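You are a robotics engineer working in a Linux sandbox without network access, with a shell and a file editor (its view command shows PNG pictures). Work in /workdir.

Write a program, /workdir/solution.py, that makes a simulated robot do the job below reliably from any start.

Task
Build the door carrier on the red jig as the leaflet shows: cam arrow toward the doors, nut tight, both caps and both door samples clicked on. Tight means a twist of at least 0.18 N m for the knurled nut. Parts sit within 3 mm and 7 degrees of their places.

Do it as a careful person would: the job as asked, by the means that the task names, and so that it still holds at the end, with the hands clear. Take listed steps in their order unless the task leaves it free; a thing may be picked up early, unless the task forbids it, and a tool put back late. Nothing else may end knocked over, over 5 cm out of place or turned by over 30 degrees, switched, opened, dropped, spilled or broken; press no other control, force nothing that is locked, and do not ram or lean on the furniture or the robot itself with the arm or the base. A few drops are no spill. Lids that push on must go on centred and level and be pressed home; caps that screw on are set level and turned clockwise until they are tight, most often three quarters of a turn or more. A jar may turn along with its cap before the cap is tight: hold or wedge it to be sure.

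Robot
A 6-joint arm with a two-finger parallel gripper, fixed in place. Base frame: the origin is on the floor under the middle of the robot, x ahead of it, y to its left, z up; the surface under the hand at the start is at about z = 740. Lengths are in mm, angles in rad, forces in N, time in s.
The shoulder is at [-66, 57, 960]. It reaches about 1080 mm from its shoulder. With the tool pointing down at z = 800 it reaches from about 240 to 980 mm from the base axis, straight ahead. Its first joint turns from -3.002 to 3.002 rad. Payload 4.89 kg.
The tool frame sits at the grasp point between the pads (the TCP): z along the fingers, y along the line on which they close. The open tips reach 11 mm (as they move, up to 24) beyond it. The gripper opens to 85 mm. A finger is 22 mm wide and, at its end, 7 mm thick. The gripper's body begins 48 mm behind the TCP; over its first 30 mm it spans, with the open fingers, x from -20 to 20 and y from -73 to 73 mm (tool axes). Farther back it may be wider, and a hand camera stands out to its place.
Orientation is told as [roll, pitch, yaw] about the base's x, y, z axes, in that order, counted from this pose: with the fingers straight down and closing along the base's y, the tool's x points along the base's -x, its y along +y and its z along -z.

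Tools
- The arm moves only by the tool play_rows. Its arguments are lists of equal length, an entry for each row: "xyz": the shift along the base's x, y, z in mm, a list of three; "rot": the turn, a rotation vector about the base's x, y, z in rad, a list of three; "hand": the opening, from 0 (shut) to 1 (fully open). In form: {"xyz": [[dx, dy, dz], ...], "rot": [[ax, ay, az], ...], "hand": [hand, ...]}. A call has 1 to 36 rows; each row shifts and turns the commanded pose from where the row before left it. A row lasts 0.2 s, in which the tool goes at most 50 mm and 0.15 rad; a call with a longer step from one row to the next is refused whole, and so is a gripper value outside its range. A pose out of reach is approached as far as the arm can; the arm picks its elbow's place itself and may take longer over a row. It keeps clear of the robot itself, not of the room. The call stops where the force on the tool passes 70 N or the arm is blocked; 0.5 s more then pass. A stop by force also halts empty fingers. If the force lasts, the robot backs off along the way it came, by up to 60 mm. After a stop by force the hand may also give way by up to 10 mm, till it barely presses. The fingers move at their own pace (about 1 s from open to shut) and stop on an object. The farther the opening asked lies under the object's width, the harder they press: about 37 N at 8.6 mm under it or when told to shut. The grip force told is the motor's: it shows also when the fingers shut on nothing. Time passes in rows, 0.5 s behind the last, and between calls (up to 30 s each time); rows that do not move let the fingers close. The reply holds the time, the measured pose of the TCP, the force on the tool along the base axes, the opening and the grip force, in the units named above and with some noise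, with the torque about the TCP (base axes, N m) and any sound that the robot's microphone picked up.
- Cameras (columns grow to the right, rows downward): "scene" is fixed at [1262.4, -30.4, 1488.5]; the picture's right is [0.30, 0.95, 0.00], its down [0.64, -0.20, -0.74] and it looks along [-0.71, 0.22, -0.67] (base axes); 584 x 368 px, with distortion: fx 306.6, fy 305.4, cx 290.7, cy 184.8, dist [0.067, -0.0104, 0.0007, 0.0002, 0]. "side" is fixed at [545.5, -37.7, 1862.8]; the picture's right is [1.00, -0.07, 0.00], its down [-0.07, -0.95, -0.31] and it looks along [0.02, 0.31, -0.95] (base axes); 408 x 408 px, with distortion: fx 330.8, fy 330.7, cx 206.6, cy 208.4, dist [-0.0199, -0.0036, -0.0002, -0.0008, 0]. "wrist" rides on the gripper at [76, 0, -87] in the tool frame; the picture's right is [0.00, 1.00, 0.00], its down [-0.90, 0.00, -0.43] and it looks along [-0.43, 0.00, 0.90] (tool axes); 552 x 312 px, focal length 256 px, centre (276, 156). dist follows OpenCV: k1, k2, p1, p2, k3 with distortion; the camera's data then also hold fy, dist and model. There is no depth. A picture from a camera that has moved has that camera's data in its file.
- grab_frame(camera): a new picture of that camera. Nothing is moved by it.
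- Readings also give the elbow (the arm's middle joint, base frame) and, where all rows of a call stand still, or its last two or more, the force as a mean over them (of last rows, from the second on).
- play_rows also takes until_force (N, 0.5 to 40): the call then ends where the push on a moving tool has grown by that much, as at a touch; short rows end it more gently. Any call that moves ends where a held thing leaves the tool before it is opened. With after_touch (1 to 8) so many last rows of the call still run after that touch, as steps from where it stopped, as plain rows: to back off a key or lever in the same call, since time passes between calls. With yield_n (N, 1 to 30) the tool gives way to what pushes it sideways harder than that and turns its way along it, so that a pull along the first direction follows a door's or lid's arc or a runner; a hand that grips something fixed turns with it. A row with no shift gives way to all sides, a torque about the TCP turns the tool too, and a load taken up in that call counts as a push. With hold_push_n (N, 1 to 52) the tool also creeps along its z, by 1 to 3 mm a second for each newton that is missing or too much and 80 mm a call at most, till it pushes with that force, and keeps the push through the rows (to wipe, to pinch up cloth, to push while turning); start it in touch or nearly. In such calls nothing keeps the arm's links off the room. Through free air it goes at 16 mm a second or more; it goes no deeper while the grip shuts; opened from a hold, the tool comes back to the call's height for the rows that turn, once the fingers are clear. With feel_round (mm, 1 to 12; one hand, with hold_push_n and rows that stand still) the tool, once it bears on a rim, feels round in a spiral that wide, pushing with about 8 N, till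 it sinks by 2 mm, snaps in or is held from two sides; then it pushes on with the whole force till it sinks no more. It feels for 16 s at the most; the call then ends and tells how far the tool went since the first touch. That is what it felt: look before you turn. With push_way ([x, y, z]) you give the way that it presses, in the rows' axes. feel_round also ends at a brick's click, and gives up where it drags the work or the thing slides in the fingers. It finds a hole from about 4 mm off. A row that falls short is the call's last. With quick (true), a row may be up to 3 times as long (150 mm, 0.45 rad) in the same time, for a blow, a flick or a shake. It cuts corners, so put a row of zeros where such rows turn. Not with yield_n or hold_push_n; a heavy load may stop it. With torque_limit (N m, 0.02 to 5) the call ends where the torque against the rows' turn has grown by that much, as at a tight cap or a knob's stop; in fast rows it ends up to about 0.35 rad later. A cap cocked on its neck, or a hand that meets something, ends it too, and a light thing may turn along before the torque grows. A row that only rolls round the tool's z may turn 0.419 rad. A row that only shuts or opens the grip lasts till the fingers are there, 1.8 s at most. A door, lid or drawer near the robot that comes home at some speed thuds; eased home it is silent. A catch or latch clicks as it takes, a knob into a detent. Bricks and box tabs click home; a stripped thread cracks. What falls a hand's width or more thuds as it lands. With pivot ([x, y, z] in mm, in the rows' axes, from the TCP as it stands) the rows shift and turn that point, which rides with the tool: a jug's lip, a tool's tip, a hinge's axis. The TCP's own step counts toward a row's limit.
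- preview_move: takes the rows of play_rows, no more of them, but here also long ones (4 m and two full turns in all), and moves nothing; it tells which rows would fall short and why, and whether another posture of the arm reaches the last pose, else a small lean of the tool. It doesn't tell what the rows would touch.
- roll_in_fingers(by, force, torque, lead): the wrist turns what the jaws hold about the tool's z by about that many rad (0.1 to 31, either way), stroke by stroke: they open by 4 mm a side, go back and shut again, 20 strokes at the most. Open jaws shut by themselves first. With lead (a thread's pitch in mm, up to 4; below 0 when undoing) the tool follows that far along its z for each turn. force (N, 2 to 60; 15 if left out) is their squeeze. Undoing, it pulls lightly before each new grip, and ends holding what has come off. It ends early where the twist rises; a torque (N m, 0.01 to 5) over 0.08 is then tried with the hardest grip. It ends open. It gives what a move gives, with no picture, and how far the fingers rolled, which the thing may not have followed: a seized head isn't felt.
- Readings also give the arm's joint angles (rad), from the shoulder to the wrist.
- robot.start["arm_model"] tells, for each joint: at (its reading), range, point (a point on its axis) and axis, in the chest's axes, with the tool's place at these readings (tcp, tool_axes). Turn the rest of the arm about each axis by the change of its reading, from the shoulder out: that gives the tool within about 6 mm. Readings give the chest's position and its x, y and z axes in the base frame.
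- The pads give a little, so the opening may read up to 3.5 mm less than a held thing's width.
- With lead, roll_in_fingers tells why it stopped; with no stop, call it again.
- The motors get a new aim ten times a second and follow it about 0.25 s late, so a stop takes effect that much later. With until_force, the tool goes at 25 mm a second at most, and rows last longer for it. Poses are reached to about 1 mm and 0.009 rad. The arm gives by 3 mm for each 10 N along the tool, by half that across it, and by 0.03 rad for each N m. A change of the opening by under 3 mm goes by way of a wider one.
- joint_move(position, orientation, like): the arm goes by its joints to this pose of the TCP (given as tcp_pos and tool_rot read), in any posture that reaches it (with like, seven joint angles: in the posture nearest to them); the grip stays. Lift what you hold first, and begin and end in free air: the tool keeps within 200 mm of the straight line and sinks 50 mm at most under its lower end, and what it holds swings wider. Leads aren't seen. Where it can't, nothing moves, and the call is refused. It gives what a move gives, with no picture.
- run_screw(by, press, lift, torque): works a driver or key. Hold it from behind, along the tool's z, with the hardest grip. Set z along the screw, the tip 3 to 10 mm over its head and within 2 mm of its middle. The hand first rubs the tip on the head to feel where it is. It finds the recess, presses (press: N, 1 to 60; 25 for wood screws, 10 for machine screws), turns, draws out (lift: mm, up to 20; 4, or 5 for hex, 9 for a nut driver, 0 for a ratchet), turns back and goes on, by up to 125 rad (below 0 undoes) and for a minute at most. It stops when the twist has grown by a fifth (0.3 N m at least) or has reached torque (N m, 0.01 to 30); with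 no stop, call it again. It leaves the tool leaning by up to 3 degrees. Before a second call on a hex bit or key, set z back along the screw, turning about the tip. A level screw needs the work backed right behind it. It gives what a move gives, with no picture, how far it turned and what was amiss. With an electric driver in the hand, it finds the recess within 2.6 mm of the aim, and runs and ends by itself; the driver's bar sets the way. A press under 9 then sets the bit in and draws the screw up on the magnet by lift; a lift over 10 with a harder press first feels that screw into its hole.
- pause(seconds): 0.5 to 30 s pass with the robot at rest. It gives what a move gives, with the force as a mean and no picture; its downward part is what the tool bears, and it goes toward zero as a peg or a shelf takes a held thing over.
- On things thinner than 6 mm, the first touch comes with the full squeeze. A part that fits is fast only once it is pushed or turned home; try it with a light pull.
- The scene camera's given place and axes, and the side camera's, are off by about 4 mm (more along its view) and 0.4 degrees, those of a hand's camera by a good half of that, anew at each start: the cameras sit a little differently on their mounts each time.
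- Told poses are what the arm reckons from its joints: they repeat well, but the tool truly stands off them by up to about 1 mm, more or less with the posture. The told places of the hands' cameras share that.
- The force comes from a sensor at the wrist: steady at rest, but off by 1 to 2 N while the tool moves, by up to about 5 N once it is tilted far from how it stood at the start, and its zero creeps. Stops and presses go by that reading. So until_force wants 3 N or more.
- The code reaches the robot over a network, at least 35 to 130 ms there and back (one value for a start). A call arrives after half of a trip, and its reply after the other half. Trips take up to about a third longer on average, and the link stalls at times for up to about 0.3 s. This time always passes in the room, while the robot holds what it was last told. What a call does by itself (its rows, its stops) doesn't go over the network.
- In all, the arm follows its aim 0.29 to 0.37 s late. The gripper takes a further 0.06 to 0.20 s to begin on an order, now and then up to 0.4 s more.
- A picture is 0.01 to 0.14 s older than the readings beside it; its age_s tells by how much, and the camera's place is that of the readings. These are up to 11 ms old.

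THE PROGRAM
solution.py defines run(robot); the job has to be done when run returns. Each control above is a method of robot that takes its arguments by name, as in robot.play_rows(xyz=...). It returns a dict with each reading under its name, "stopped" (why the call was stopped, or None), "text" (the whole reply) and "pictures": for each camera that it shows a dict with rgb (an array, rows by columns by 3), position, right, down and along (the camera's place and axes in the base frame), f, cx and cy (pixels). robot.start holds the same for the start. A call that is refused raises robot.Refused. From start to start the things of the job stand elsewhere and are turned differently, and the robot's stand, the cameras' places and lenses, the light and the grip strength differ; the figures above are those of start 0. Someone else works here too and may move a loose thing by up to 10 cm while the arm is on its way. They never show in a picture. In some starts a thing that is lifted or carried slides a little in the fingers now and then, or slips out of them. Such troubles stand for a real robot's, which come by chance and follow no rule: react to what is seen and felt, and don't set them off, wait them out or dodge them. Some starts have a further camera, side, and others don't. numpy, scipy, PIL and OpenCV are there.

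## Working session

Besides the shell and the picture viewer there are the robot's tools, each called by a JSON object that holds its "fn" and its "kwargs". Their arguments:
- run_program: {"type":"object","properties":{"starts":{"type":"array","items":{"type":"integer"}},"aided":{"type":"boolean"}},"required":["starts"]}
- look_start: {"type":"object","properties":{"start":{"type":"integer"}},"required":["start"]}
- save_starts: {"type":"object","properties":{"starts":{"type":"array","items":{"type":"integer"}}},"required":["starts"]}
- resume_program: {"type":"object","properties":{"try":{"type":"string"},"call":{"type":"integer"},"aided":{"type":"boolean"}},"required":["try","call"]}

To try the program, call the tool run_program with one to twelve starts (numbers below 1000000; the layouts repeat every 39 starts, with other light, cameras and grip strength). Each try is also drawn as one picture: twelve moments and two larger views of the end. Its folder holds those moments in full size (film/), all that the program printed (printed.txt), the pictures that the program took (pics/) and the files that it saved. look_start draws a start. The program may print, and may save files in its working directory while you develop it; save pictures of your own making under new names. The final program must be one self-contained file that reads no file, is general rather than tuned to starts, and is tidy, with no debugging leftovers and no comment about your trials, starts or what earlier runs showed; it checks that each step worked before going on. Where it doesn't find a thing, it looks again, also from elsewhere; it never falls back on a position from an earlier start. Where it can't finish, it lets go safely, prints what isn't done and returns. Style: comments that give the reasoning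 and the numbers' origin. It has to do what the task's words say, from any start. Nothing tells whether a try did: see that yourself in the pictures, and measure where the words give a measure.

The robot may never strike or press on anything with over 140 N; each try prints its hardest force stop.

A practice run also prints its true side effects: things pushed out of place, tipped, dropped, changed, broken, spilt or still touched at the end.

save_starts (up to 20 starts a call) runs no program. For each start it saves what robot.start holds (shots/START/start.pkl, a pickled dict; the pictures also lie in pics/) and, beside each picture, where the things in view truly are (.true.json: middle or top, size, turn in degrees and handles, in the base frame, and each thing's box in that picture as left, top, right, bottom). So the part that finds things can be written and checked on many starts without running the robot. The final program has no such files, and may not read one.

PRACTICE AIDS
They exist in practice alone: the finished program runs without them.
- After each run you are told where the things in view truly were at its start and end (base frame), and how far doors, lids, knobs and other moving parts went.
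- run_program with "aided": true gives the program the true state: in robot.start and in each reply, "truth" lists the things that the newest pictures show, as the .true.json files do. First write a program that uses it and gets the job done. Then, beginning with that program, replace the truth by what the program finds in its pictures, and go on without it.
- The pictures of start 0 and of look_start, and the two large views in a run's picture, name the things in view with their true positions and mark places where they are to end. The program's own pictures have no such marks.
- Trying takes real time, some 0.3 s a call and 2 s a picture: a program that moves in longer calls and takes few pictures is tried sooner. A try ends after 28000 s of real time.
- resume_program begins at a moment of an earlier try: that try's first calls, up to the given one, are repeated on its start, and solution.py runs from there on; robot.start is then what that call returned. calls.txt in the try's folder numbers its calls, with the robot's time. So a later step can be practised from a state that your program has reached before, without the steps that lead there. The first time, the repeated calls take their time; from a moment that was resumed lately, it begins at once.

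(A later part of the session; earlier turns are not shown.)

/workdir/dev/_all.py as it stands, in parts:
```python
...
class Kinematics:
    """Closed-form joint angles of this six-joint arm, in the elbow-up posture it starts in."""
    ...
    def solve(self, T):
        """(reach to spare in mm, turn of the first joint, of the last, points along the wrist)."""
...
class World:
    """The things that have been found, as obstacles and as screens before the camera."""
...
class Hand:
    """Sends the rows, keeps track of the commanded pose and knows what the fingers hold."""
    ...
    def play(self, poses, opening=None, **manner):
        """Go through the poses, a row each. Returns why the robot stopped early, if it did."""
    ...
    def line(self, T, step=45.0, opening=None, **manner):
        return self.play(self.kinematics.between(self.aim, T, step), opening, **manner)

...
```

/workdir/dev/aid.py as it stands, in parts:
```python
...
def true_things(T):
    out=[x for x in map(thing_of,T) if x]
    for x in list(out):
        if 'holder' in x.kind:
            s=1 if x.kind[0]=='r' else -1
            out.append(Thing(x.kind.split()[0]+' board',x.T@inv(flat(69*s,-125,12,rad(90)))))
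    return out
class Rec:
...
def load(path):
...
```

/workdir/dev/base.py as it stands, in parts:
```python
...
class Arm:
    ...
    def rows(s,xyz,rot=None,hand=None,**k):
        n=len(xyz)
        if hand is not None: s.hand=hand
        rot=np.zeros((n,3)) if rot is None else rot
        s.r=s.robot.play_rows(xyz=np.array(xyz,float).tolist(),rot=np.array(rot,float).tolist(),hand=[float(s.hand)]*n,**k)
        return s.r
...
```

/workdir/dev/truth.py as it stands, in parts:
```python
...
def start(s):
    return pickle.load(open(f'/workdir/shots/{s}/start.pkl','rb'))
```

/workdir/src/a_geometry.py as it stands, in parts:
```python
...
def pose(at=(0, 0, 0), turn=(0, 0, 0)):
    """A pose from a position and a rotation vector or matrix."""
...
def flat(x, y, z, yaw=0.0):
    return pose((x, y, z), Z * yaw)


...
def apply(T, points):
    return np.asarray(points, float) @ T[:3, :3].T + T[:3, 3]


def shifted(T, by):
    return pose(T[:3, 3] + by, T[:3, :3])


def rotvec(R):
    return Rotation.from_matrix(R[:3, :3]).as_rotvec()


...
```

```bash
cd /workdir; head -90 runs/007_start6/printed.txt; ls -la --time-style=full-iso runs/007_start6 | head
```

```text
view [ 0.35  0.05  0.64 -0.07  0.12  0.19]
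view [ 0.34 -0.6   0.42 -0.11  0.04  0.09]
view [-0.18 -0.19  0.54 -0.05 -0.17  0.22]
view [-0.07  0.47  0.62 -0.14 -0.19  0.23]
mount [ 0.56  0.1  -1.37] [ 0.01 -0.02  0.05] jig [586.9 460.3 737.8] [  0.08  -0.02 -45.1 ]
== arm 14.2
gaps (6, 6)
fit [-0.18  0.38 -0.96  0.    0.   -0.26] 0.8227410666622824
   settle [-0.4   0.22 -0.66 -0.08  0.08 -0.25]
   settle [-0.1   0.22  0.24 -0.08  0.08  0.21]
   settle [ 0.7   0.42  0.44 -0.08  0.08  0.21]
   settle [-0.   -0.78 -0.66 -0.07 -0.49 -0.25]
fit2 [ 0.87  1.03 -1.33  0.    0.   -0.01] 0.832118027032882
closed 35.6 36.4 [0.7 0.2 0.8] [ 0.   -0.29  0.71 -0.13  0.12 -0.2 ]
grip [-1.86  0.99  1.29 -0.4  -0.23 -0.32] 0.888544041209205
lifted [ 0.3  0.2 -1.4] [0.04, -0.01, -0.02] 35.6
inhand [ 0.2  -0.28 -2.31  0.   -2.62 -0.  ] 0.7659898365484242
jig [ 0.15  0.22  0.16  0.    0.   -0.01] 0.8150633714756276 251
   settle [-0.08  0.65 -0.01  0.12  0.01  0.08]
   settle [-0.38 -0.55 -0.11  0.06 -0.05  0.08]
   settle [-0.48  0.25 -0.01 -0.17 -0.04 -0.38]
   settle [ 0.52 -0.15  0.09 -0.28 -0.04  0.08]
in [-0.44  1.12  3.71 -0.01 -0.07  0.03] [ 0.9  3.5 -1.4] [0.07, 0.17, 0.01] stopped in row 12: the force on the tool changed by as much as was asked; the commanded pose now lies on the row's line, as far along as the tool got time: 42.3 []
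after [-0.1   0.4  -0.23  0.2  -0.05  0.03] 0.721718341572784
truth [ 93.81 -93.42 109.19] [ 92.95 -92.95 107.2 ] -90.0 0
== arm 45.3
gaps (6, 6)
fit [ 0.52  0.36 -0.63  0.    0.   -0.5 ] 0.8427287614475849
   settle [-0.15  1.38  0.16 -0.02 -0.24  0.07]
   settle [ 0.15 -0.42 -0.34 -0.02 -0.24  0.07]
   settle [-0.05 -0.32 -0.34  0.46  0.26  0.07]
   settle [-0.15  0.68 -0.14 -0.03  0.2   0.13]
fit2 [ 0.71  0.71 -1.07  0.    0.    0.01] 0.838447280694585
closed 36.0 35.6 [1.1 0.1 0.3] [ 0.17 -0.88  0.69 -0.35  0.22  0.04]
grip [-1.05  0.41  0.98  0.17 -0.12  0.15] 0.8655571008704016
lifted [ 0.6  0.1 -1.8] [0.04, 0.05, -0.02] 36.0
inhand [-0.35 -0.05  1.4   0.    0.49  0.  ] 0.7510312107445684
jig [-0.11 -0.55  0.19 -0.   -0.    0.06] 0.770535555585619 242
   settle [-0.28  1.03 -0.23  0.23 -0.1  -0.12]
   settle [ 0.92  0.33 -0.13 -0.22 -0.16 -0.06]
   settle [-0.28 -0.07  0.27  0.23  0.07  0.4 ]
   settle [-0.28 -0.17 -0.43 -0.28  0.18 -0.06]
in [ 0.77 -0.15  1.03  0.17  0.22  0.06] [ 0.9  0.1 -1.2] [-0.01, -0.05, 0.0] stopped in row 12: the force on the tool changed by as much as was asked; the commanded pose now lies on the row's line, as far along as the tool got time: 71.2 []
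after [-0.59 -0.56  0.4  -0.08 -0.3  -0.21] 0.6546352788911942
truth [-92.55 -93.93 108.95] [-92.95 -92.95 107.2 ] 180.0 0
== damper 73.8
gaps (6, np.float64(1.5999999999999162))
fit [-0.66  1.03 -0.19  0.    0.   -0.34] 0.5656746632404452
   settle [ 0.97  0.37  0.03 -0.01  0.18 -0.15]
   settle [ 0.27 -0.83  0.03  0.05  0.2   0.08]
   settle [ 0.17  0.27 -0.17  0.1  -0.27  0.08]
   settle [ 0.07  0.07  0.03 -0.48  0.13  0.08]
fit2 [-0.29  0.89 -2.95  0.    0.    0.1 ] 0.5807777046547198
closed 14.0 35.6 [0.4 0.  1. ] [-1.46 -0.33 -0.17  0.29 -0.44  0.37]
grip [-1.86  0.4   2.86 -0.17 -0.11 -0.04] 0.6299149757629462
lifted [1.1 0.2 0.3] [-0.02, 0.15, -0.01] 14.0
inhand [ 1.11 -0.09  1.2  -0.   -3.36 -0.  ] 0.6615723480769704
jig [ 0.03  0.53 -0.25 -0.    0.   -0.08] 0.6683479075008861 449
   settle [ 0.54 -0.33 -0.27  0.14 -0.13 -0.24]
   settle [ 0.54  0.67 -0.07  0.14 -0.13  0.27]
   settle [-0.76 -0.03  0.03 -0.34 -0.21 -0.24]
   settle [ 0.54 -0.63  0.43  0.14  0.44  0.22]
in [ 0.05 -0.38  9.87  0.06  0.17  0.24] [ 0.7 -0.3  0.5] [0.03, 0.1, -0.02] stopped in row 5: the force on the tool changed by as much as was asked; the commanded pose now lies on the row's line, as far along as the tool got time: 102.9 []
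after [-0.64 -0.01 -1.11  0.15 -0.06  0.1 ] 0.6118256262671428
truth [ 38.52  43.67 115.05] [ 39.5  44.7 109.5] -45.0 11
== damper 105.3
gaps (6, np.float64(1.6000000000000298))
fit [-0.01 -0.13 -0.27  0.    0.   -0.38] 0.6246455671602213
   settle [-0.62 -0.17  0.15  0.05 -0.15  0.12]
   settle [ 0.48  0.13 -0.15  0.02  0.44  0.12]
   settle [-0.62 -0.17 -0.05  0.05 -0.15  0.12]
   settle [ 0.18 -0.17 -0.15  0.05 -0.15 -0.4 ]
fit2 [ 0.37 -0.16 -1.93  0.    0.    0.02] 0.6245105079907713
closed 14.0 36.0 [ 0.4 -0.2  1. ] [ 0.58  0.67 -0.65 -0.23  0.18 -0.07]
grip [-0.45  0.15  1.05 -0.11 -0.12  0.37] 0.5981914330843402
lifted [ 0.4 -0.6 -0.3] [0.1, 0.05, -0.01] 14.0
inhand [-0.83  0.02  0.39 -0.   -0.98 -0.  ] 0.6081247983932684
jig [-0.2  -0.45 -0.1   0.   -0.    0.15] 0.6203689595708488 380
   settle [-0.19 -0.96  0.34  0.14  0.04  0.21]
   settle [-0.29  0.24  0.54  0.14  0.04  0.21]
   settle [ 0.51  0.24 -0.26  0.14  0.04 -0.31]
   settle [-0.69 -0.06  0.04 -0.38 -0.01  0.21]
in [-0.32  0.05 -0.04 -0.06 -0.12  0.31] [ 0.  -0.8  4.4] [0.09, 0.04, -0.02] None time: 132.2 []
after [-0.35  0.05 -0.57  0.13 -0.02 -0.09] 0.6763674050116946
truth [-39.43  43.98 111.13] [-39.5  44.7 109.5] 136.0 0
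== cam 135.0
gaps (np.float64(2.4999999999999503), np.float64(1.6507351178534648))
fit [-0.91  0.19  0.02  0.    0.    0.06] 0.7479216393193012
   settle [-0.14  0.07  0.73  0.02  0.32  0.23]
   settle [ 0.06  0.17  0.03 -0.02 -0.32 -0.28]
total 11728
drwxr-xr-x 4 agent agent     4096 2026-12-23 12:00:40.750984888 +0000 .
drwxr-xr-x 9 agent agent     4096 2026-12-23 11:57:46.314992721 +0000 ..
-rw-r--r-- 1 agent agent     2578 1970-01-01 00:00:00.000000000 +0000 calls.txt
drwxr-xr-x 2 agent agent     4096 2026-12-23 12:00:40.730984888 +0000 film
-rw-r--r-- 1 agent agent  1524077 1970-01-01 00:00:00.000000000 +0000 film.png
drwxr-xr-x 2 agent agent     4096 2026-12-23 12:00:25.077686021 +0000 pics
-rw-r--r-- 1 agent agent     6365 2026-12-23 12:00:26.014985549 +0000 printed.txt
-rw-r--r-- 1 agent agent 10445058 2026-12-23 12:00:25.947648366 +0000 rec.pkl
-rw-r--r-- 1 agent agent       67 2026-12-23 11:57:46.323156332 +0000 solution.py
```

View /workdir/runs/007_start6/film.png

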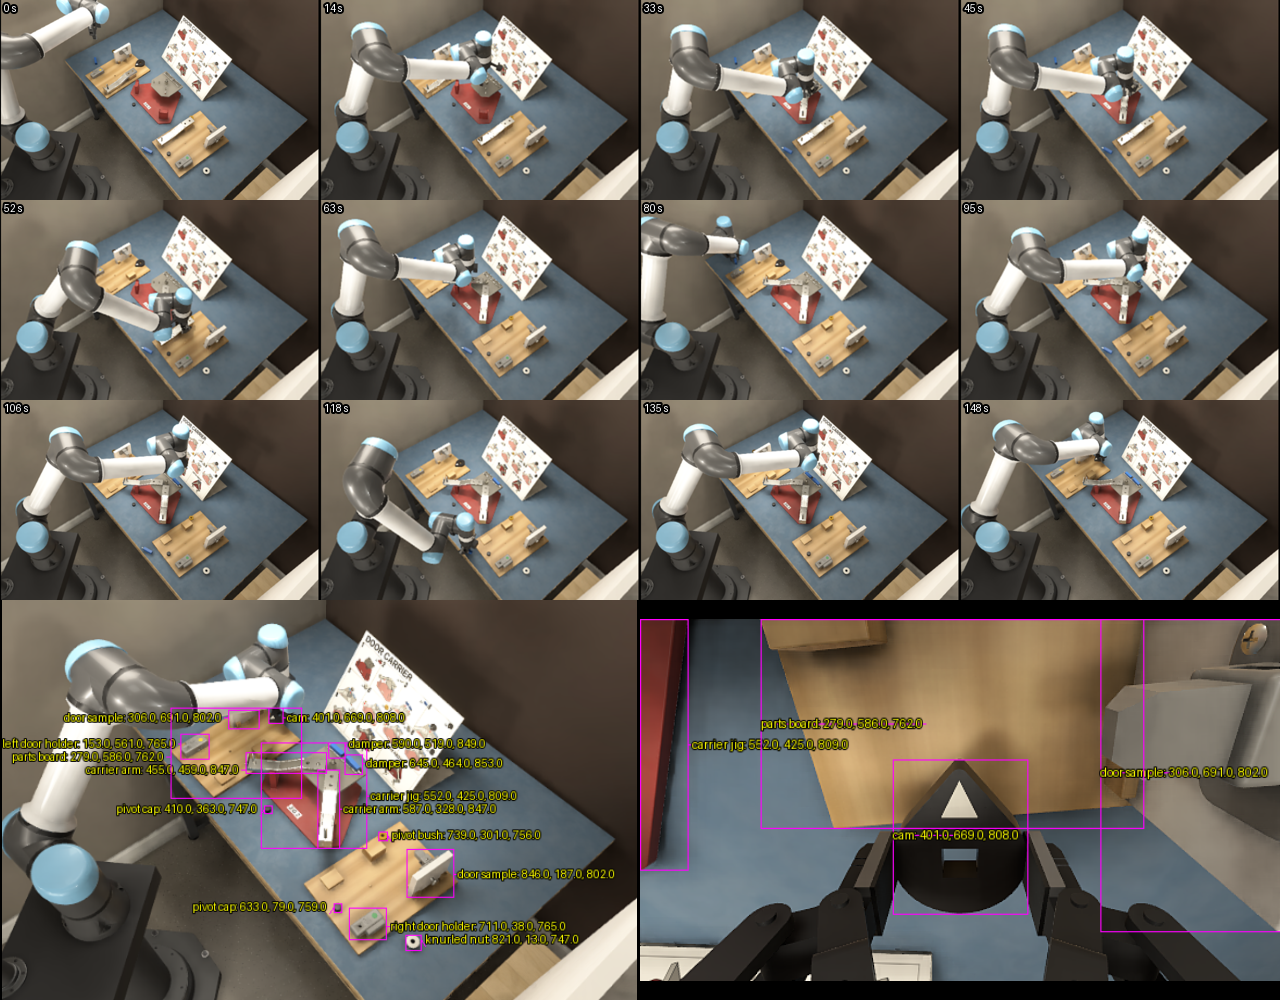

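```bash
cd /workdir/dev; cat > ja.py <<'E'
from aid import *
import sys
L=load(sys.argv[1]);st=L[0][2];m=st['arm_model']
def meas(r): return pose(r["tcp_pos"], Rotation.from_euler("xyz", r["tool_rot"]).as_matrix() @ DOWN)
def fk(q):
    T=np.eye(4);J=[]
    for i in range(7):
        p=np.array(m['point'][i])+[0,0,960];a=np.array(m['axis'][i])
        J.append((apply(T,p),T[:3,:3]@a))
        T=T@pose(p,a*(q[i]-m['at'][i]))@pose(-p)
    t=apply(T,np.array(m['tcp'])+[0,0,960])
    return t,np.array([np.r_[np.cross(a,t-p),a] for k,(p,a) in enumerate(J) if k!=2]).T
aim=meas(st);rows=[]
for n,k,r in L[1:]:
    if n!='play_rows': continue
    M=meas(r);t,J=fk(r['joint angles']);dq=[]
    for d,w in zip(k['xyz'],k['rot']):
        aim=pose(aim[:3,3]+d,pose(turn=w)[:3,:3]@aim[:3,:3]);dq.append(np.linalg.solve(J,np.r_[d,w]))
    if r['stopped']: aim=M;print('stop');continue
    e=np.linalg.solve(J,np.r_[M[:3,3]-aim[:3,3],rotvec(M[:3,:3]@aim[:3,:3].T)])
    last=[d for d in dq if np.abs(d).max()>0];last=last[-1] if last else np.zeros(6)
    f=lambda v:' '.join('%6.1f'%x for x in v*1000)
    print(len(dq),'last',f(last),' | err',f(e),' |',M[:3,3]-aim[:3,3])
E
python ja.py ../runs/007_start6 | head -70
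```

```text
14 last   -0.5   -0.6    1.3    1.6   -1.3   -0.5  | err   -0.2    1.4   -4.5   -5.7   -0.1   -3.6  | [0.35 0.05 0.64]
13 last   -0.4    0.4   -1.1   -2.0   -1.0   -0.4  | err   -0.6    0.1   -1.7   -3.3    1.3   -2.1  | [ 0.34 -0.6   0.42]
13 last    0.5    0.6   -1.1   -1.5    1.4    0.5  | err    0.7   -1.8    1.8    2.2    2.2   -3.1  | [-0.18 -0.19  0.54]
13 last    0.4   -0.4    1.1    2.0    1.0    0.4  | err    2.0   -0.4   -0.6    0.6    3.7   -2.0  | [-0.07  0.47  0.62]
20 last   -0.0   41.6   22.6   64.2   -0.0   -0.0  | err   -0.6    0.3   -5.1   -9.8   -0.2   -0.2  | [ 0.32 -0.04  0.9 ]
2 last    0.6   53.2   13.7   66.9    0.0    2.9  | err   -0.7   -1.6    1.2    1.6    0.1   -5.1  | [ 0.4  -0.22  0.66]
2 last    0.0    5.5    1.4    6.9   -0.0    0.0  | err   -1.1   -1.9    3.3    5.4    0.2   -1.7  | [ 0.5  -0.43  0.42]
2 last   -0.0    5.5    1.4    7.0   -0.0   -0.0  | err   -0.6   -2.7    7.2   10.5    0.3    2.5  | [-0.2  -0.85 -0.02]
2 last    0.0    5.5    1.5    6.9   -0.0   -0.0  | err   -2.7   -2.4    2.3    1.3   -6.9   -4.0  | [-0.2  -0.07  0.65]
2 last   -0.0    5.5    1.5    6.9   -0.0   -0.0  | err   -0.0   -0.2   -1.2   -3.4   -0.1   -5.6  | [-0.1  -0.09  0.21]
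1 last    0.0    5.5    1.4    6.9    0.0    0.0  | err   -0.2   -0.8   -1.3   -4.0   -0.1   -5.8  | [ 0.   -0.19  0.51]
1 last    0.0    0.0    0.0    0.0    0.0    0.0  | err   -0.4   -1.1   -1.9   -6.0   -0.2    3.0  | [ 0.   -0.29  0.71]
2 last   -0.0  -40.5  -19.3  -59.8   -0.0    0.0  | err   -0.4   -1.4    0.3   -2.2   -0.1    3.0  | [-0.1  -0.49  0.51]
16 last    0.0   -0.0    0.0    0.0    0.0    0.0  | err   -3.0    0.3   -2.8   -6.8   -4.9   -1.4  | [ 0.24 -0.61  0.36]
1 last    0.3   30.2   19.0   49.2    0.0    0.4  | err   -0.2   -0.2    0.1   -0.7    2.0    1.2  | [ 0.08 -0.65  0.01]
2 last   -0.0    4.1    2.7    6.8    0.0    0.0  | err    0.6    1.3   -3.1   -3.5    2.8    3.4  | [ 0.46 -0.11  0.11]
2 last    0.0    4.1    2.7    6.8    0.0   -0.0  | err   -1.2    1.4   -3.1   -3.0   -0.3   -5.0  | [ 0.94 -0.36  0.12]
2 last   -0.0    4.1    2.7    6.8   -0.0    0.0  | err   -2.6   -0.0   -0.1   -0.3   -5.1   -4.9  | [ 0.42 -0.22  0.03]
2 last    0.0    4.1    2.7    6.8    0.0    0.0  | err   -1.5   -0.2   -1.4   -3.2   -3.5   -2.5  | [ 0.1  -0.07  0.33]
stop
1 last    0.0    0.0    0.0    0.0    0.0    0.0  | err   -1.3   -0.4    1.0   -0.1    1.8   -1.4  | [ 0.2 -1.3 -0.2]
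2 last   -0.0  -30.2  -27.6  -57.7    0.0    0.0  | err   -1.7   -1.6    2.4    0.9   -0.0   -1.7  | [-0.1 -1.2  0. ]
8 last   -0.0   -0.0    0.0    0.0   -0.0    0.0  | err   -2.3   -0.2   -1.3   -4.9   -1.3   -0.3  | [-0.09 -1.21  0.2 ]
2 last    0.6   46.0   12.8   58.8   -0.0    5.0  | err   -2.5    0.8   -2.3   -5.7   -0.8   -1.2  | [ 0.15 -1.38 -0.16]
2 last   -0.0    4.7    1.4    6.2    0.0   -0.0  | err   -2.1    1.3   -5.8  -12.9   -1.7    0.4  | [ 0.01 -0.95  0.18]
2 last   -0.0    4.8    1.4    6.2   -0.0   -0.0  | err    1.6    0.9   -5.1   -9.3    6.9    5.4  | [ 0.06 -0.63  0.51]
2 last   -0.0    4.8    1.4    6.2    0.0    0.0  | err    0.6   -0.5   -1.9   -3.7    7.0    6.5  | [ 0.22 -1.3   0.65]
2 last   -0.0    4.7    1.4    6.2    0.0   -0.0  | err    0.7    1.3   -6.9  -12.4    5.9   -2.1  | [ 0.27 -0.98  0.59]
1 last    0.0    4.8    1.3    6.1    0.0    0.0  | err    0.9    1.5   -6.0  -10.1    6.2    0.1  | [ 0.37 -0.88  0.39]
1 last    0.0    0.0    0.0    0.0    0.0    0.0  | err    0.7    0.4   -4.8   -9.0    5.6   -0.0  | [ 0.17 -0.88  0.69]
2 last    0.0  -35.1  -18.7  -53.8   -0.0   -0.0  | err    0.5   -0.2   -3.3   -8.2    5.6   -0.2  | [-0.33 -1.08  0.69]
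19 last   -0.0   -0.0    0.0    0.0   -0.0   -0.0  | err   -0.9   -0.4   -2.5   -8.4    1.2   -2.1  | [-0.1  -1.13  0.52]
1 last   -0.7   29.2   21.6   50.8    0.0   -1.8  | err   -0.7    0.1   -2.0   -5.7    2.4   -2.8  | [ 0.28 -1.03  0.23]
2 last    0.0    4.2    2.7    6.9   -0.0    0.0  | err   -2.2   -2.3    1.4   -4.8   -2.5   -5.4  | [-0.63 -1.37  0.36]
2 last   -0.0    4.2    2.7    6.9    0.0   -0.0  | err   -0.8   -0.6   -0.9   -6.7    1.6    3.0  | [-0.35 -1.3   0.08]
2 last   -0.0    4.2    2.7    6.9   -0.0   -0.0  | err   -1.7   -2.6    2.7    0.3   -0.6    1.0  | [-0.06 -1.13  0.51]
2 last   -0.0    4.2    2.7    6.9   -0.0    0.0  | err   -4.0   -2.0    1.8   -0.2   -6.8   -2.4  | [ 0.32 -0.77  0.44]
stop
1 last    0.0    0.0    0.0    0.0    0.0    0.0  | err    3.6   -0.1   -2.8   -6.8    5.7    3.6  | [-1.1  0.2  0.5]
2 last    0.0  -30.9  -27.6  -58.4   -0.0    0.0  | err    3.9   -0.0   -2.1   -5.3    6.3    3.9  | [-1.2  0.2  0.4]
18 last   -0.0   -0.0   -0.0   -0.0   -0.0   -0.0  | err    3.2   -1.5    2.3    2.6    2.4    1.5  | [-1.63 -0.23  0.28]
2 last    0.7   46.9    8.5   55.4    0.0    3.7  | err    2.4   -0.7    1.9    2.2    3.0   -0.3  | [-0.97 -0.37 -0.03]
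2 last    0.0    4.8    1.1    5.9   -0.0   -0.0  | err    4.4    1.0   -1.3    0.9    6.6    3.1  | [-1.25  0.47 -0.07]
2 last    0.0    4.8    1.1    5.9    0.0    0.0  | err    3.1    0.6   -2.2   -3.4    2.6    3.1  | [-1.42  0.2   0.1 ]
2 last    0.0    4.9    1.1    5.9   -0.0   -0.0  | err    3.1   -1.6    5.3   10.5    2.4    4.4  | [-1.49  0.13  0.07]
2 last    0.0    4.8    1.1    5.9   -0.0   -0.0  | err    4.4   -2.8    5.6    9.9    6.0    7.0  | [-1.56 -0.13  0.63]
1 last   -0.0    4.9    1.0    5.9   -0.0   -0.0  | err    4.0   -3.1    6.3   10.2    6.0    6.6  | [-1.36 -0.33  0.63]
1 last    0.0    0.0    0.0    0.0    0.0    0.0  | err    4.2   -1.8    6.6   11.9    6.0   -2.2  | [-1.46 -0.33 -0.17]
2 last   -0.0  -36.0  -15.8  -51.8   -0.0   -0.0  | err    4.4   -0.8    3.1    6.5    5.6   -2.0  | [-1.56  0.07 -0.07]
30 last    0.0   -0.0    0.0    0.0    0.0    0.0  | err    0.4    0.2   -0.7   -3.6    1.1   -2.4  | [-0.59 -0.31 -0.19]
1 last    0.6   22.4   22.2   44.6   -0.0    2.0  | err    1.1    0.8   -3.0   -5.3    1.1   -3.1  | [-0.54  0.33  0.27]
2 last    0.0    2.9    3.2    6.1    0.0    0.0  | err    1.0    0.3   -3.2   -9.1    2.2    1.6  | [-1.08 -0.34  0.33]
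2 last    0.0    2.9    3.2    6.1    0.0   -0.0  | err   -1.7    1.2   -4.7  -10.1   -4.7   -5.4  | [-0.31 -0.31  0.3 ]
2 last    0.0    2.9    3.2    6.1   -0.0   -0.0  | err    1.3   -0.4    0.8   -0.6    1.1    1.5  | [-0.85  0.32 -0.14]
2 last    0.0    2.9    3.2    6.1    0.0    0.0  | err    1.8    0.9   -3.4   -6.1    4.2   -3.3  | [-0.49  0.04  0.33]
stop
1 last    0.0    0.0    0.0    0.0    0.0    0.0  | err    0.1    0.1   -0.3   -0.1   -0.0    0.1  | [0.  0.1 0. ]
2 last    0.0  -18.9  -34.8  -53.7    0.0    0.0  | err   -0.0    0.4    0.7    1.1   -0.0   -0.0  | [ 0.   0.  -0.5]
14 last    0.0   -0.0    0.0    0.0    0.0   -0.0  | err    0.8    1.7   -2.8   -3.3    0.3    0.4  | [ 0.41  0.25 -0.12]
2 last   -0.1   73.3   12.8   86.1   -0.0    3.2  | err    1.1    1.8   -3.8   -4.5    1.2    3.2  | [ 0.62  0.17 -0.15]
2 last   -0.0    7.8    1.3    9.1    0.0    0.0  | err    0.6   -0.2    3.0    7.8    0.8    4.6  | [0.13 0.05 0.  ]
2 last   -0.0    7.7    1.3    9.0   -0.0   -0.0  | err    1.7    1.0   -0.9    2.6    2.0    7.8  | [0.75 0.22 0.05]
2 last   -0.0    7.7    1.3    9.0   -0.0    0.0  | err    2.7    0.8   -2.5   -1.8    3.2    1.8  | [0.56 0.39 0.2 ]
2 last    0.0    7.7    1.3    9.0    0.0   -0.0  | err    3.7    4.0   -4.2   -2.9    4.3    4.9  | [ 0.58  0.57 -0.85]
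1 last   -0.0    7.7    1.3    9.0   -0.0   -0.0  | err    3.9    3.7   -4.7   -3.7    4.4    5.1  | [ 0.68  0.67 -0.65]
1 last    0.0    0.0    0.0    0.0    0.0    0.0  | err    3.9    3.5   -4.4   -3.5    4.4    5.1  | [ 0.58  0.67 -0.65]
2 last   -0.0  -56.9  -19.7  -76.6   -0.0   -0.0  | err    2.1    2.9   -3.0   -2.8    4.4    3.3  | [ 0.28 -0.13 -0.55]
23 last   -0.0    0.0   -0.0   -0.0   -0.0   -0.0  | err    1.6    1.9   -3.4   -2.4    2.4    2.7  | [-0.    0.74 -0.04]
1 last   -0.3   20.9   24.9   45.7    0.0   -2.9  | err    1.8    2.8   -4.2   -2.3    2.4    5.4  | [ 0.19  0.96 -0.34]
2 last    0.0    3.0    3.1    6.1   -0.0   -0.0  | err    2.1    4.0   -5.1   -2.8    4.9    9.3  | [ 0.47  0.73 -0.88]Exception ignored on flushing sys.stdout:
BrokenPipeError: [Errno 32] Broken pipe
```

```bash
cd /workdir/dev; cat > ja2.py <<'E'
from aid import *
import sys
L=load(sys.argv[1]);st=L[0][2]
def meas(r): return pose(r["tcp_pos"], Rotation.from_euler("xyz", r["tool_rot"]).as_matrix() @ DOWN)
aim=meas(st)
for n,k,r in L[1:]:
    if n!='play_rows': continue
    M=meas(r)
    for d,w in zip(k['xyz'],k['rot']):
        aim=pose(aim[:3,3]+d,pose(turn=w)[:3,:3]@aim[:3,:3])
    if r['stopped']: aim=M;print('stop',M[:3,3]);continue
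    print(len(k['xyz']),aim[:3,3],M[:3,3],np.degrees(Rotation.from_matrix(aim[:3,:3]@DOWN).as_euler('xyz')),np.degrees(r['tool_rot']))
E
python ja2.py ../runs/007_start6 | head -75
```

```text
14 [576.25 468.75 960.56] [576.6 468.8 961.2] [  0.     0.49 -96.91] [ -0.11   0.4  -96.72]
13 [576.56 446.2  906.18] [576.9 445.6 906.6] [ 0.    0.49 -6.91] [-0.11  0.52 -6.82]
13 [570.88 424.39 960.56] [570.7 424.2 961.1] [ 0.    0.49 83.09] [-0.17  0.52 83.31]
13 [570.57 446.93 906.18] [570.5 447.4 906.8] [  0.     0.49 173.09] [  0.11   0.69 173.32]
20 [332.08 525.54 852.8 ] [332.4 525.5 853.7] [ 0.  0. 47.] [ 0.    0.29 46.98]
2 [331.7  526.12 794.84] [332.1 525.9 795.5] [ 0.    0.   46.74] [ 0.   -0.11 46.98]
2 [331.3  526.33 794.18] [331.8 525.9 794.6] [-0.    0.11 46.49] [ 0.   -0.11 46.52]
2 [331.2  526.55 794.42] [331.  525.7 794.4] [-0.    0.23 46.7 ] [ 0.   -0.11 46.52]
2 [331.9  526.97 794.85] [331.7 526.9 795.5] [-0.    0.34 46.91] [ 0.4   0.29 46.98]
2 [331.9  526.19 794.19] [331.8 526.1 794.4] [-0.4   0.06 46.66] [-0.4   0.17 46.98]
1 [331.9  526.19 791.19] [331.9 526.  791.7] [-0.4   0.06 46.66] [-0.4   0.17 46.98]
1 [331.9  526.19 791.19] [331.9 525.9 791.9] [-0.4   0.06 46.66] [-0.4   0.23 46.47]
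2 [331.9  526.19 841.19] [331.8 525.7 841.7] [-0.4   0.06 46.66] [-0.4   0.11 46.47]
16 [587.16 356.31 890.24] [587.4 355.7 890.6] [-0.45  0.17 89.58] [-0.11  0.   89.5 ]
1 [587.32 356.55 868.39] [587.4 355.9 868.4] [-0.45  0.17 89.58] [-0.46  0.29 89.5 ]
2 [587.24 357.21 868.39] [587.7 357.1 868.5] [-0.43  0.05 89.66] [-0.4   0.23 89.5 ]
2 [586.86 356.66 868.28] [587.8 356.3 868.4] [-0.48 -0.02 89.74] [-0.4   0.   89.95]
2 [586.38 356.92 868.27] [586.8 356.7 868.3] [-0.52  0.15 89.36] [-0.4  -0.11 89.5 ]
2 [586.9  356.77 868.37] [587.  356.7 868.7] [-0.57  0.43 89.44] [-0.4   0.29 89.5 ]
stop [586.9 357.7 852.1]
1 [586.9 357.7 852.1] [587.1 356.4 851.9] [-0.52  0.17 89.61] [-0.52  0.29 89.61]
2 [586.9 357.7 902.1] [586.8 356.5 902.1] [-0.52  0.17 89.61] [-0.52  0.17 89.61]
8 [680.89 217.71 852.8 ] [680.8 216.5 853. ] [ 0.  0. 42.] [ 0.17  0.11 41.88]
2 [681.05 218.48 795.16] [681.2 217.1 795. ] [ 0.   0.  41.5] [ 0.17  0.17 41.42]
2 [680.89 219.85 795.32] [680.9 218.9 795.5] [-0.17 -0.17 41.57] [ 0.17  0.17 41.42]
2 [681.04 219.43 794.99] [681.1 218.8 795.5] [-0.34 -0.34 41.64] [-0.52  0.11 41.42]
2 [680.98 219.1  794.65] [681.2 217.8 795.3] [ 0.17 -0.46 41.71] [-0.11 -0.17 41.37]
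2 [680.83 219.78 794.51] [681.1 218.8 795.1] [ 0.29 -0.29 41.84] [ 0.23  0.23 42.  ]
1 [680.83 219.78 791.51] [681.2 218.9 791.9] [ 0.29 -0.29 41.84] [ 0.17  0.17 41.88]
1 [680.83 219.78 791.51] [681.  218.9 792.2] [ 0.29 -0.29 41.84] [ 0.17  0.11 41.88]
2 [680.83 219.78 841.51] [680.5 218.7 842.2] [ 0.29 -0.29 41.84] [ 0.17  0.11 41.88]
19 [483.9  459.93 889.98] [483.8 458.8 890.5] [0.23 0.07 0.05] [0.   0.29 0.11]
1 [483.82 459.33 868.17] [484.1 458.3 868.4] [0.23 0.07 0.11] [0.   0.17 0.23]
2 [483.53 460.37 867.94] [482.9 459.  868.3] [ 0.47 -0.03 -0.01] [0.46 0.23 0.17]
2 [484.45 460.7  867.82] [484.1 459.4 867.9] [ 0.24 -0.19 -0.07] [ 0.    0.   -0.29]
2 [484.16 460.63 868.09] [484.1 459.5 868.6] [ 0.48 -0.12  0.32] [ 0.52 -0.11  0.17]
2 [483.88 460.47 867.66] [484.2 459.7 868.1] [0.2  0.06 0.26] [0.52 0.29 0.17]
stop [484.6 459.2 849.2]
1 [484.6 459.2 849.2] [483.5 459.4 849.7] [0.4  0.29 0.17] [0.   0.29 0.17]
2 [484.6 459.2 899.2] [483.4 459.4 899.6] [0.4  0.29 0.17] [0.   0.23 0.17]
18 [118.33 667.93 833.92] [116.7 667.7 834.2] [  0.   0. 111.] [ -0.17   0.   111.1 ]
2 [117.67 668.97 776.73] [116.7 668.6 776.7] [ -0.     0.   110.66] [ -0.17   0.06 110.81]
2 [118.65 669.33 776.77] [117.4 669.8 776.7] [  0.17  -0.06 110.5 ] [ -0.17   0.11 110.58]
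2 [118.92 668.5  776.8 ] [117.5 668.7 776.9] [  0.34  -0.17 110.58] [  0.29   0.   110.58]
2 [119.09 668.77 776.63] [117.6 668.9 776.7] [  0.06  -0.17 110.65] [ -0.29  -0.4  110.58]
2 [119.16 668.83 776.67] [117.6 668.7 777.3] [  0.34   0.23 110.73] [ -0.17   0.11 110.58]
1 [119.16 668.83 773.67] [117.8 668.5 774.3] [  0.34   0.23 110.73] [ -0.17   0.11 110.58]
1 [119.16 668.83 773.67] [117.7 668.5 773.5] [  0.34   0.23 110.73] [ -0.17   0.11 111.1 ]
2 [119.16 668.83 823.67] [117.6 668.9 823.6] [  0.34   0.23 110.73] [ -0.06   0.23 111.1 ]
30 [640.29 469.11 909.49] [639.7 468.8 909.3] [ -0.1    0.13 -45.08] [ -0.29   0.11 -44.92]
1 [640.34 469.67 887.23] [639.8 470.  887.5] [ -0.1    0.13 -45.16] [ -0.29   0.11 -44.92]
2 [640.88 469.34 886.97] [639.8 469.  887.3] [  0.09   0.14 -45.4 ] [ -0.29   0.11 -45.44]
2 [641.41 470.01 886.9 ] [641.1 469.7 887.2] [  0.28   0.15 -45.13] [  0.     0.52 -44.92]
2 [640.65 469.98 886.94] [639.8 470.3 886.8] [  0.19  -0.24 -45.37] [  0.11  -0.29 -45.38]
2 [641.19 469.36 887.37] [640.7 469.4 887.7] [ -0.02   0.17 -45.15] [ -0.29   0.   -44.86]
stop [640.4 469.3 885.1]
1 [640.4 469.3 885.1] [640.4 469.4 885.1] [ -0.17   0.29 -44.92] [ -0.17   0.29 -44.92]
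2 [640.4 469.3 935.1] [640.4 469.3 934.6] [ -0.17   0.29 -44.92] [ -0.17   0.29 -44.92]
14 [524.89  90.25 833.92] [525.3  90.5 833.8] [  0.   0. -25.] [ -0.06   0.11 -24.98]
2 [524.88  90.13 776.65] [525.5  90.3 776.5] [  0.     0.   -25.38] [ -0.11   0.11 -25.5 ]
2 [524.27  89.95 776.8 ] [524.4  90.  776.8] [  0.11  -0.11 -25.26] [  0.17  -0.4  -25.5 ]
2 [524.75  90.08 776.65] [525.5  90.3 776.7] [ -0.06   0.29 -25.15] [ -0.11   0.11 -25.5 ]
2 [524.14  89.91 776.6 ] [524.7  90.3 776.8] [  0.06   0.17 -25.03] [ -0.11   0.11 -24.98]
2 [524.32  89.73 776.45] [524.9  90.3 775.6] [  0.17   0.06 -25.43] [ -0.11   0.11 -25.5 ]
1 [524.32  89.73 773.45] [525.   90.4 772.8] [  0.17   0.06 -25.43] [ -0.11   0.11 -25.5 ]
1 [524.32  89.73 773.45] [524.9  90.4 772.8] [  0.17   0.06 -25.43] [ -0.11   0.11 -25.5 ]
2 [524.32  89.73 823.45] [524.6  89.6 822.9] [  0.17   0.06 -25.43] [ -0.11   0.11 -25.5 ]
23 [594.9  515.56 907.44] [594.9 516.3 907.4] [ -0.04   0.13 -44.75] [ -0.11   0.   -44.81]
1 [594.71 515.14 885.34] [594.9 516.1 885. ] [ -0.04   0.13 -44.6 ] [ -0.11   0.   -44.81]
2 [594.53 514.17 885.68] [595.  514.9 884.8] [  0.04   0.25 -44.39] [ -0.11   0.   -44.81]
2 [594.24 514.41 886.22] [594.2 514.9 885.6] [  0.12   0.38 -44.19] [ -0.11   0.   -44.29]
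2 [594.76 514.64 885.96] [595.4 515.2 885.3] [  0.19   0.51 -44.5 ] [  0.23   0.4  -44.81]
2 [594.07 514.58 886.01] [594.  515.3 885.2] [ -0.07   0.24 -44.29] [ -0.11   0.   -44.29]
7 [594.08 514.59 872.01] [594.4 515.2 873.3] [ -0.07   0.24 -44.29] [  0.     0.   -44.29]
1 [594.08 514.59 872.01] [594.4 515.2 873.4] [ -0.07   0.24 -44.29] [ -0.11   0.   -44.29]
```

```bash
cd /workdir/dev; cat > ja3.py <<'E'
from aid import *
import sys
L=load(sys.argv[1])
R=[r for n,k,r in L if n=='play_rows' and not r['stopped']]
Q=np.array([r['joint angles']+r['tcp_pos']+r['tool_rot'] for r in R])
for j in range(13):
    steps=np.linspace(.0022,.02,40000) if not 7<=j<10 else np.linspace(.3,2,20000)
    q=np.unique(Q[:,j])
    a=np.abs(np.exp(2j*np.pi*q[None]/steps[:,None]).mean(1));print(j,len(q),steps[a.argmax()],a.max())
np.set_printoptions(precision=3)
for q in Q[4:40]: print(q[[0,1,3,4,5,6]],q[7:10],q[10:])
print(L[8][2]['text'])
E
python ja3.py ../runs/007_start6 | head -75
```

```text
0 32 0.002341513537838446 0.5628706132360491
1 54 0.002341513537838446 0.5217303260969332
2 1 0.0022 1.0
3 59 0.0023424035600890024 0.53855463794772
4 66 0.002341068526713168 0.5430740636500939
5 11 0.0022983474586864673 0.6181797225527051
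6 42 0.002341513537838446 0.5780855875234243
7 60 0.3396119805990299 0.3293902629812232
8 56 1.2095454772738636 0.36956344086709403
9 67 1.6603230161508076 0.25400818972851097
10 16 0.0056328158203955096 0.2571738635085031
11 14 0.0023495237380934523 0.3578809590780453
12 33 0.008957493937348434 0.5901396416155685
[0.864 0.428 1.836 2.258 1.571 0.044] [332.4 525.5 853.7] [0.    0.005 0.82 ]
[0.866 0.525 1.878 2.407 1.571 0.044] [332.1 525.9 795.5] [ 0.    -0.002  0.82 ]
[0.866 0.527 1.881 2.41  1.571 0.054] [331.8 525.9 794.6] [ 0.    -0.002  0.812]
[0.867 0.525 1.883 2.41  1.571 0.054] [331.  525.7 794.4] [ 0.    -0.002  0.812]
[0.864 0.527 1.874 2.396 1.564 0.044] [331.7 526.9 795.5] [0.007 0.005 0.82 ]
[0.867 0.529 1.874 2.4   1.578 0.047] [331.8 526.1 794.4] [-0.007  0.003  0.82 ]
[0.867 0.534 1.876 2.407 1.576 0.047] [331.9 526.  791.7] [-0.007  0.003  0.82 ]
[0.867 0.534 1.876 2.407 1.578 0.056] [331.9 525.9 791.9] [-0.007  0.004  0.811]
[0.867 0.447 1.848 2.292 1.576 0.056] [331.8 525.7 841.7] [-0.007  0.002  0.811]
[ 0.38   0.461  1.669  2.131  1.571 -1.182] [587.4 355.7 890.6] [-0.002  0.     1.562]
[ 0.384  0.49   1.691  2.187  1.58  -1.178] [587.4 355.9 868.4] [-0.008  0.005  1.562]
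[ 0.386  0.492  1.689  2.187  1.576 -1.176] [587.7 357.1 868.5] [-0.007  0.004  1.562]
[ 0.384  0.49   1.691  2.189  1.574 -1.187] [587.8 356.3 868.4] [-0.007  0.     1.57 ]
[ 0.384  0.489  1.695  2.19   1.573 -1.18 ] [586.8 356.7 868.3] [-0.007 -0.002  1.562]
[ 0.386  0.49   1.691  2.187  1.578 -1.176] [587.  356.7 868.7] [-0.007  0.005  1.562]
[ 0.386  0.513  1.705  2.225  1.578 -1.178] [587.1 356.4 851.9] [-0.009  0.005  1.564]
[ 0.386  0.447  1.66   2.112  1.578 -1.178] [586.8 356.5 902.1] [-0.009  0.003  1.564]
[ 0.131  0.555  1.628  2.18   1.569 -0.6  ] [680.8 216.5 853. ] [0.003 0.002 0.731]
[ 0.131  0.642  1.663  2.3    1.569 -0.592] [681.2 217.1 795. ] [0.003 0.003 0.723]
[ 0.134  0.642  1.663  2.3    1.569 -0.59 ] [680.9 218.9 795.5] [0.003 0.003 0.723]
[ 0.136  0.641  1.669  2.313  1.58  -0.586] [681.1 218.8 795.5] [-0.009  0.002  0.723]
[ 0.133  0.639  1.67   2.314  1.571 -0.592] [681.2 217.8 795.3] [-0.002 -0.003  0.722]
[ 0.133  0.642  1.662  2.3    1.569 -0.599] [681.1 218.8 795.1] [0.004 0.004 0.733]
[ 0.133  0.648  1.663  2.307  1.569 -0.599] [681.2 218.9 791.9] [0.003 0.003 0.731]
[ 0.133  0.648  1.665  2.307  1.569 -0.599] [681.  218.9 792.2] [0.003 0.002 0.731]
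[ 0.133  0.571  1.637  2.204  1.569 -0.599] [680.5 218.7 842.2] [0.003 0.002 0.731]
[0.607 0.44  1.702 2.138 1.567 0.606] [483.8 458.8 890.5] [0.    0.005 0.002]
[0.606 0.468 1.724 2.19  1.567 0.604] [484.1 458.3 868.4] [0.    0.003 0.004]
[0.606 0.466 1.731 2.199 1.562 0.604] [482.9 459.  868.3] [0.008 0.004 0.003]
[0.609 0.469 1.726 2.196 1.571 0.614] [484.1 459.4 867.9] [ 0.     0.    -0.005]
[0.607 0.466 1.73  2.203 1.564 0.604] [484.1 459.5 868.6] [ 0.009 -0.002  0.003]
[0.606 0.469 1.726 2.196 1.562 0.602] [484.2 459.7 868.1] [0.009 0.005 0.003]
[0.609 0.496 1.738 2.231 1.569 0.606] [483.5 459.4 849.7] [0.    0.005 0.003]
[0.609 0.428 1.691 2.117 1.569 0.606] [483.4 459.4 899.6] [0.    0.004 0.003]
[ 1.286  0.604  1.606  2.211  1.574 -0.653] [116.7 667.7 834.2] [-0.003  0.     1.939]
[ 1.286  0.693  1.63   2.325  1.574 -0.648] [116.7 668.6 776.7] [-0.003  0.001  1.934]
taken
```

```bash
cd /workdir/dev; cat > exp2.py <<'E'
from aid import *
def run(robot):
    robot=Rec(robot)
    K=Kinematics(robot.start);W=World(K);W.things=true_things(robot.start['truth']);H=Hand(robot,W)
    H.line(pose((450,300,1080),flat(0,0,0,.3)[:3,:3]@DOWN));H.line(shifted(H.aim,-Z*100))
    for ax in range(6):
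        for sgn in (1,-1):
            for k in range(18 if sgn>0 else 12):
                d=np.zeros(6);d[ax]=sgn*(.2 if ax<3 else .0012)
                H.play([pose(H.aim[:3,3]+d[:3],pose(turn=d[3:])[:3,:3]@H.aim[:3,:3])])
E
cat > ../solution.py <<'E'
import sys; sys.path.insert(0,'/workdir/dev')
from exp2 import run
E
```

```text
(no output)
```

{"fn": "run_program", "kwargs": {"starts": [6], "aided": true}}

```text
start 6: the program ran to its end; ended at 171 s after 182 calls; force stops 0; side effects: none; picture: runs/008_start6/film.png
truly, at the start (base frame, mm): carrier jig middle [552.0, 425.0, 809.0], turned -45.0 degrees; carrier arm middle [312.0, 504.0, 791.0], turned -133.0 degrees; damper middle [116.0, 674.0, 749.0], turned 111.0 degrees; pivot bush middle [217.0, 770.0, 744.0], turned 122.0 degrees; left door holder middle [153.0, 561.0, 765.0], turned 137.0 degrees; carrier arm middle [659.0, 198.0, 791.0], turned -138.0 degrees; damper middle [519.0, 93.0, 749.0], turned 155.0 degrees; pivot bush middle [739.0, 301.0, 756.0], turned -157.0 degrees; right door holder middle [711.0, 38.0, 765.0], turned 132.0 degrees; cam middle [402.0, 668.0, 758.0], turned -48.0 degrees; pivot cap middle [410.0, 363.0, 747.0], turned 81.0 degrees; door sample middle [306.0, 691.0, 802.0], turned -133.0 degrees; pivot cap middle [633.0, 79.0, 759.0], turned -103.0 degrees; door sample middle [846.0, 187.0, 802.0], turned 42.0 degrees; knurled nut middle [821.0, 13.0, 747.0], turned -38.0 degrees; parts board middle [279.0, 586.0, 762.0], turned -43.0 degrees
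truly, at the end (base frame, mm): carrier jig middle [552.0, 425.0, 809.0], turned -45.0 degrees; carrier arm middle [312.0, 504.0, 791.0], turned -133.0 degrees; damper middle [116.0, 674.0, 749.0], turned 111.0 degrees; pivot bush middle [217.0, 770.0, 744.0], turned 122.0 degrees; left door holder middle [153.0, 561.0, 765.0], turned 137.0 degrees; carrier arm middle [659.0, 198.0, 791.0], turned -138.0 degrees; damper middle [519.0, 93.0, 749.0], turned 155.0 degrees; pivot bush middle [739.0, 301.0, 756.0], turned -157.0 degrees; right door holder middle [711.0, 38.0, 765.0], turned 132.0 degrees; cam middle [402.0, 668.0, 758.0], turned -48.0 degrees; pivot cap middle [410.0, 363.0, 747.0], turned 81.0 degrees; door sample middle [306.0, 691.0, 802.0], turned -133.0 degrees; pivot cap middle [633.0, 79.0, 759.0], turned -103.0 degrees; door sample middle [846.0, 187.0, 802.0], turned 42.0 degrees; knurled nut middle [821.0, 13.0, 747.0], turned -38.0 degrees; parts board middle [740.0, 163.0, 762.0], turned -48.0 degrees
```

```bash
cd /workdir/dev; cat > ja4.py <<'E'
from aid import *
import sys
L=load(sys.argv[1]);st=L[0][2]
def meas(r): return pose(r["tcp_pos"], Rotation.from_euler("xyz", r["tool_rot"]).as_matrix() @ DOWN)
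aim=meas(st);rows=[]
for n,k,r in L[1:]:
    for d,w in zip(k['xyz'],k['rot']):
        aim=pose(aim[:3,3]+d,pose(turn=w)[:3,:3]@aim[:3,:3])
    rows.append(np.r_[aim[:3,3],Rotation.from_matrix(aim[:3,:3]@DOWN).as_euler('xyz')*1000,r['tcp_pos'],np.array(r['tool_rot'])*1000,np.array(r['joint angles'])[[0,1,3,4,5,6]]*1000])
R=np.array(rows)[1:]
import PIL.Image,PIL.ImageDraw
im=PIL.Image.new('RGB',(1500,1200),'white');D=PIL.ImageDraw.Draw(im)
for j in range(12):
    y0=50+j*100;sc=(10 if j<3 else 2)
    D.line([(0,y0),(1500,y0)],fill='gray');D.text((2,y0-45),'x y z r p w q1 q2 q3 q4 q5 q6'.split()[j],fill='black')
    if j<6: D.line([(10+8*i,y0+20-sc*(v-R[0,j])) for i,v in enumerate(R[:,j])],fill='blue')
    ref=R[0,j] if j<6 else R[0,j+6]
    for i,v in enumerate(R[:,j+6]): x,y=10+8*i,y0+(20 if j<6 else 0)-sc*(v-ref);D.ellipse([x-2,y-2,x+2,y+2],fill='red')
im.save('../v/a.png')
E
python ja4.py ../runs/008_start6
```

```text
(no output)
```

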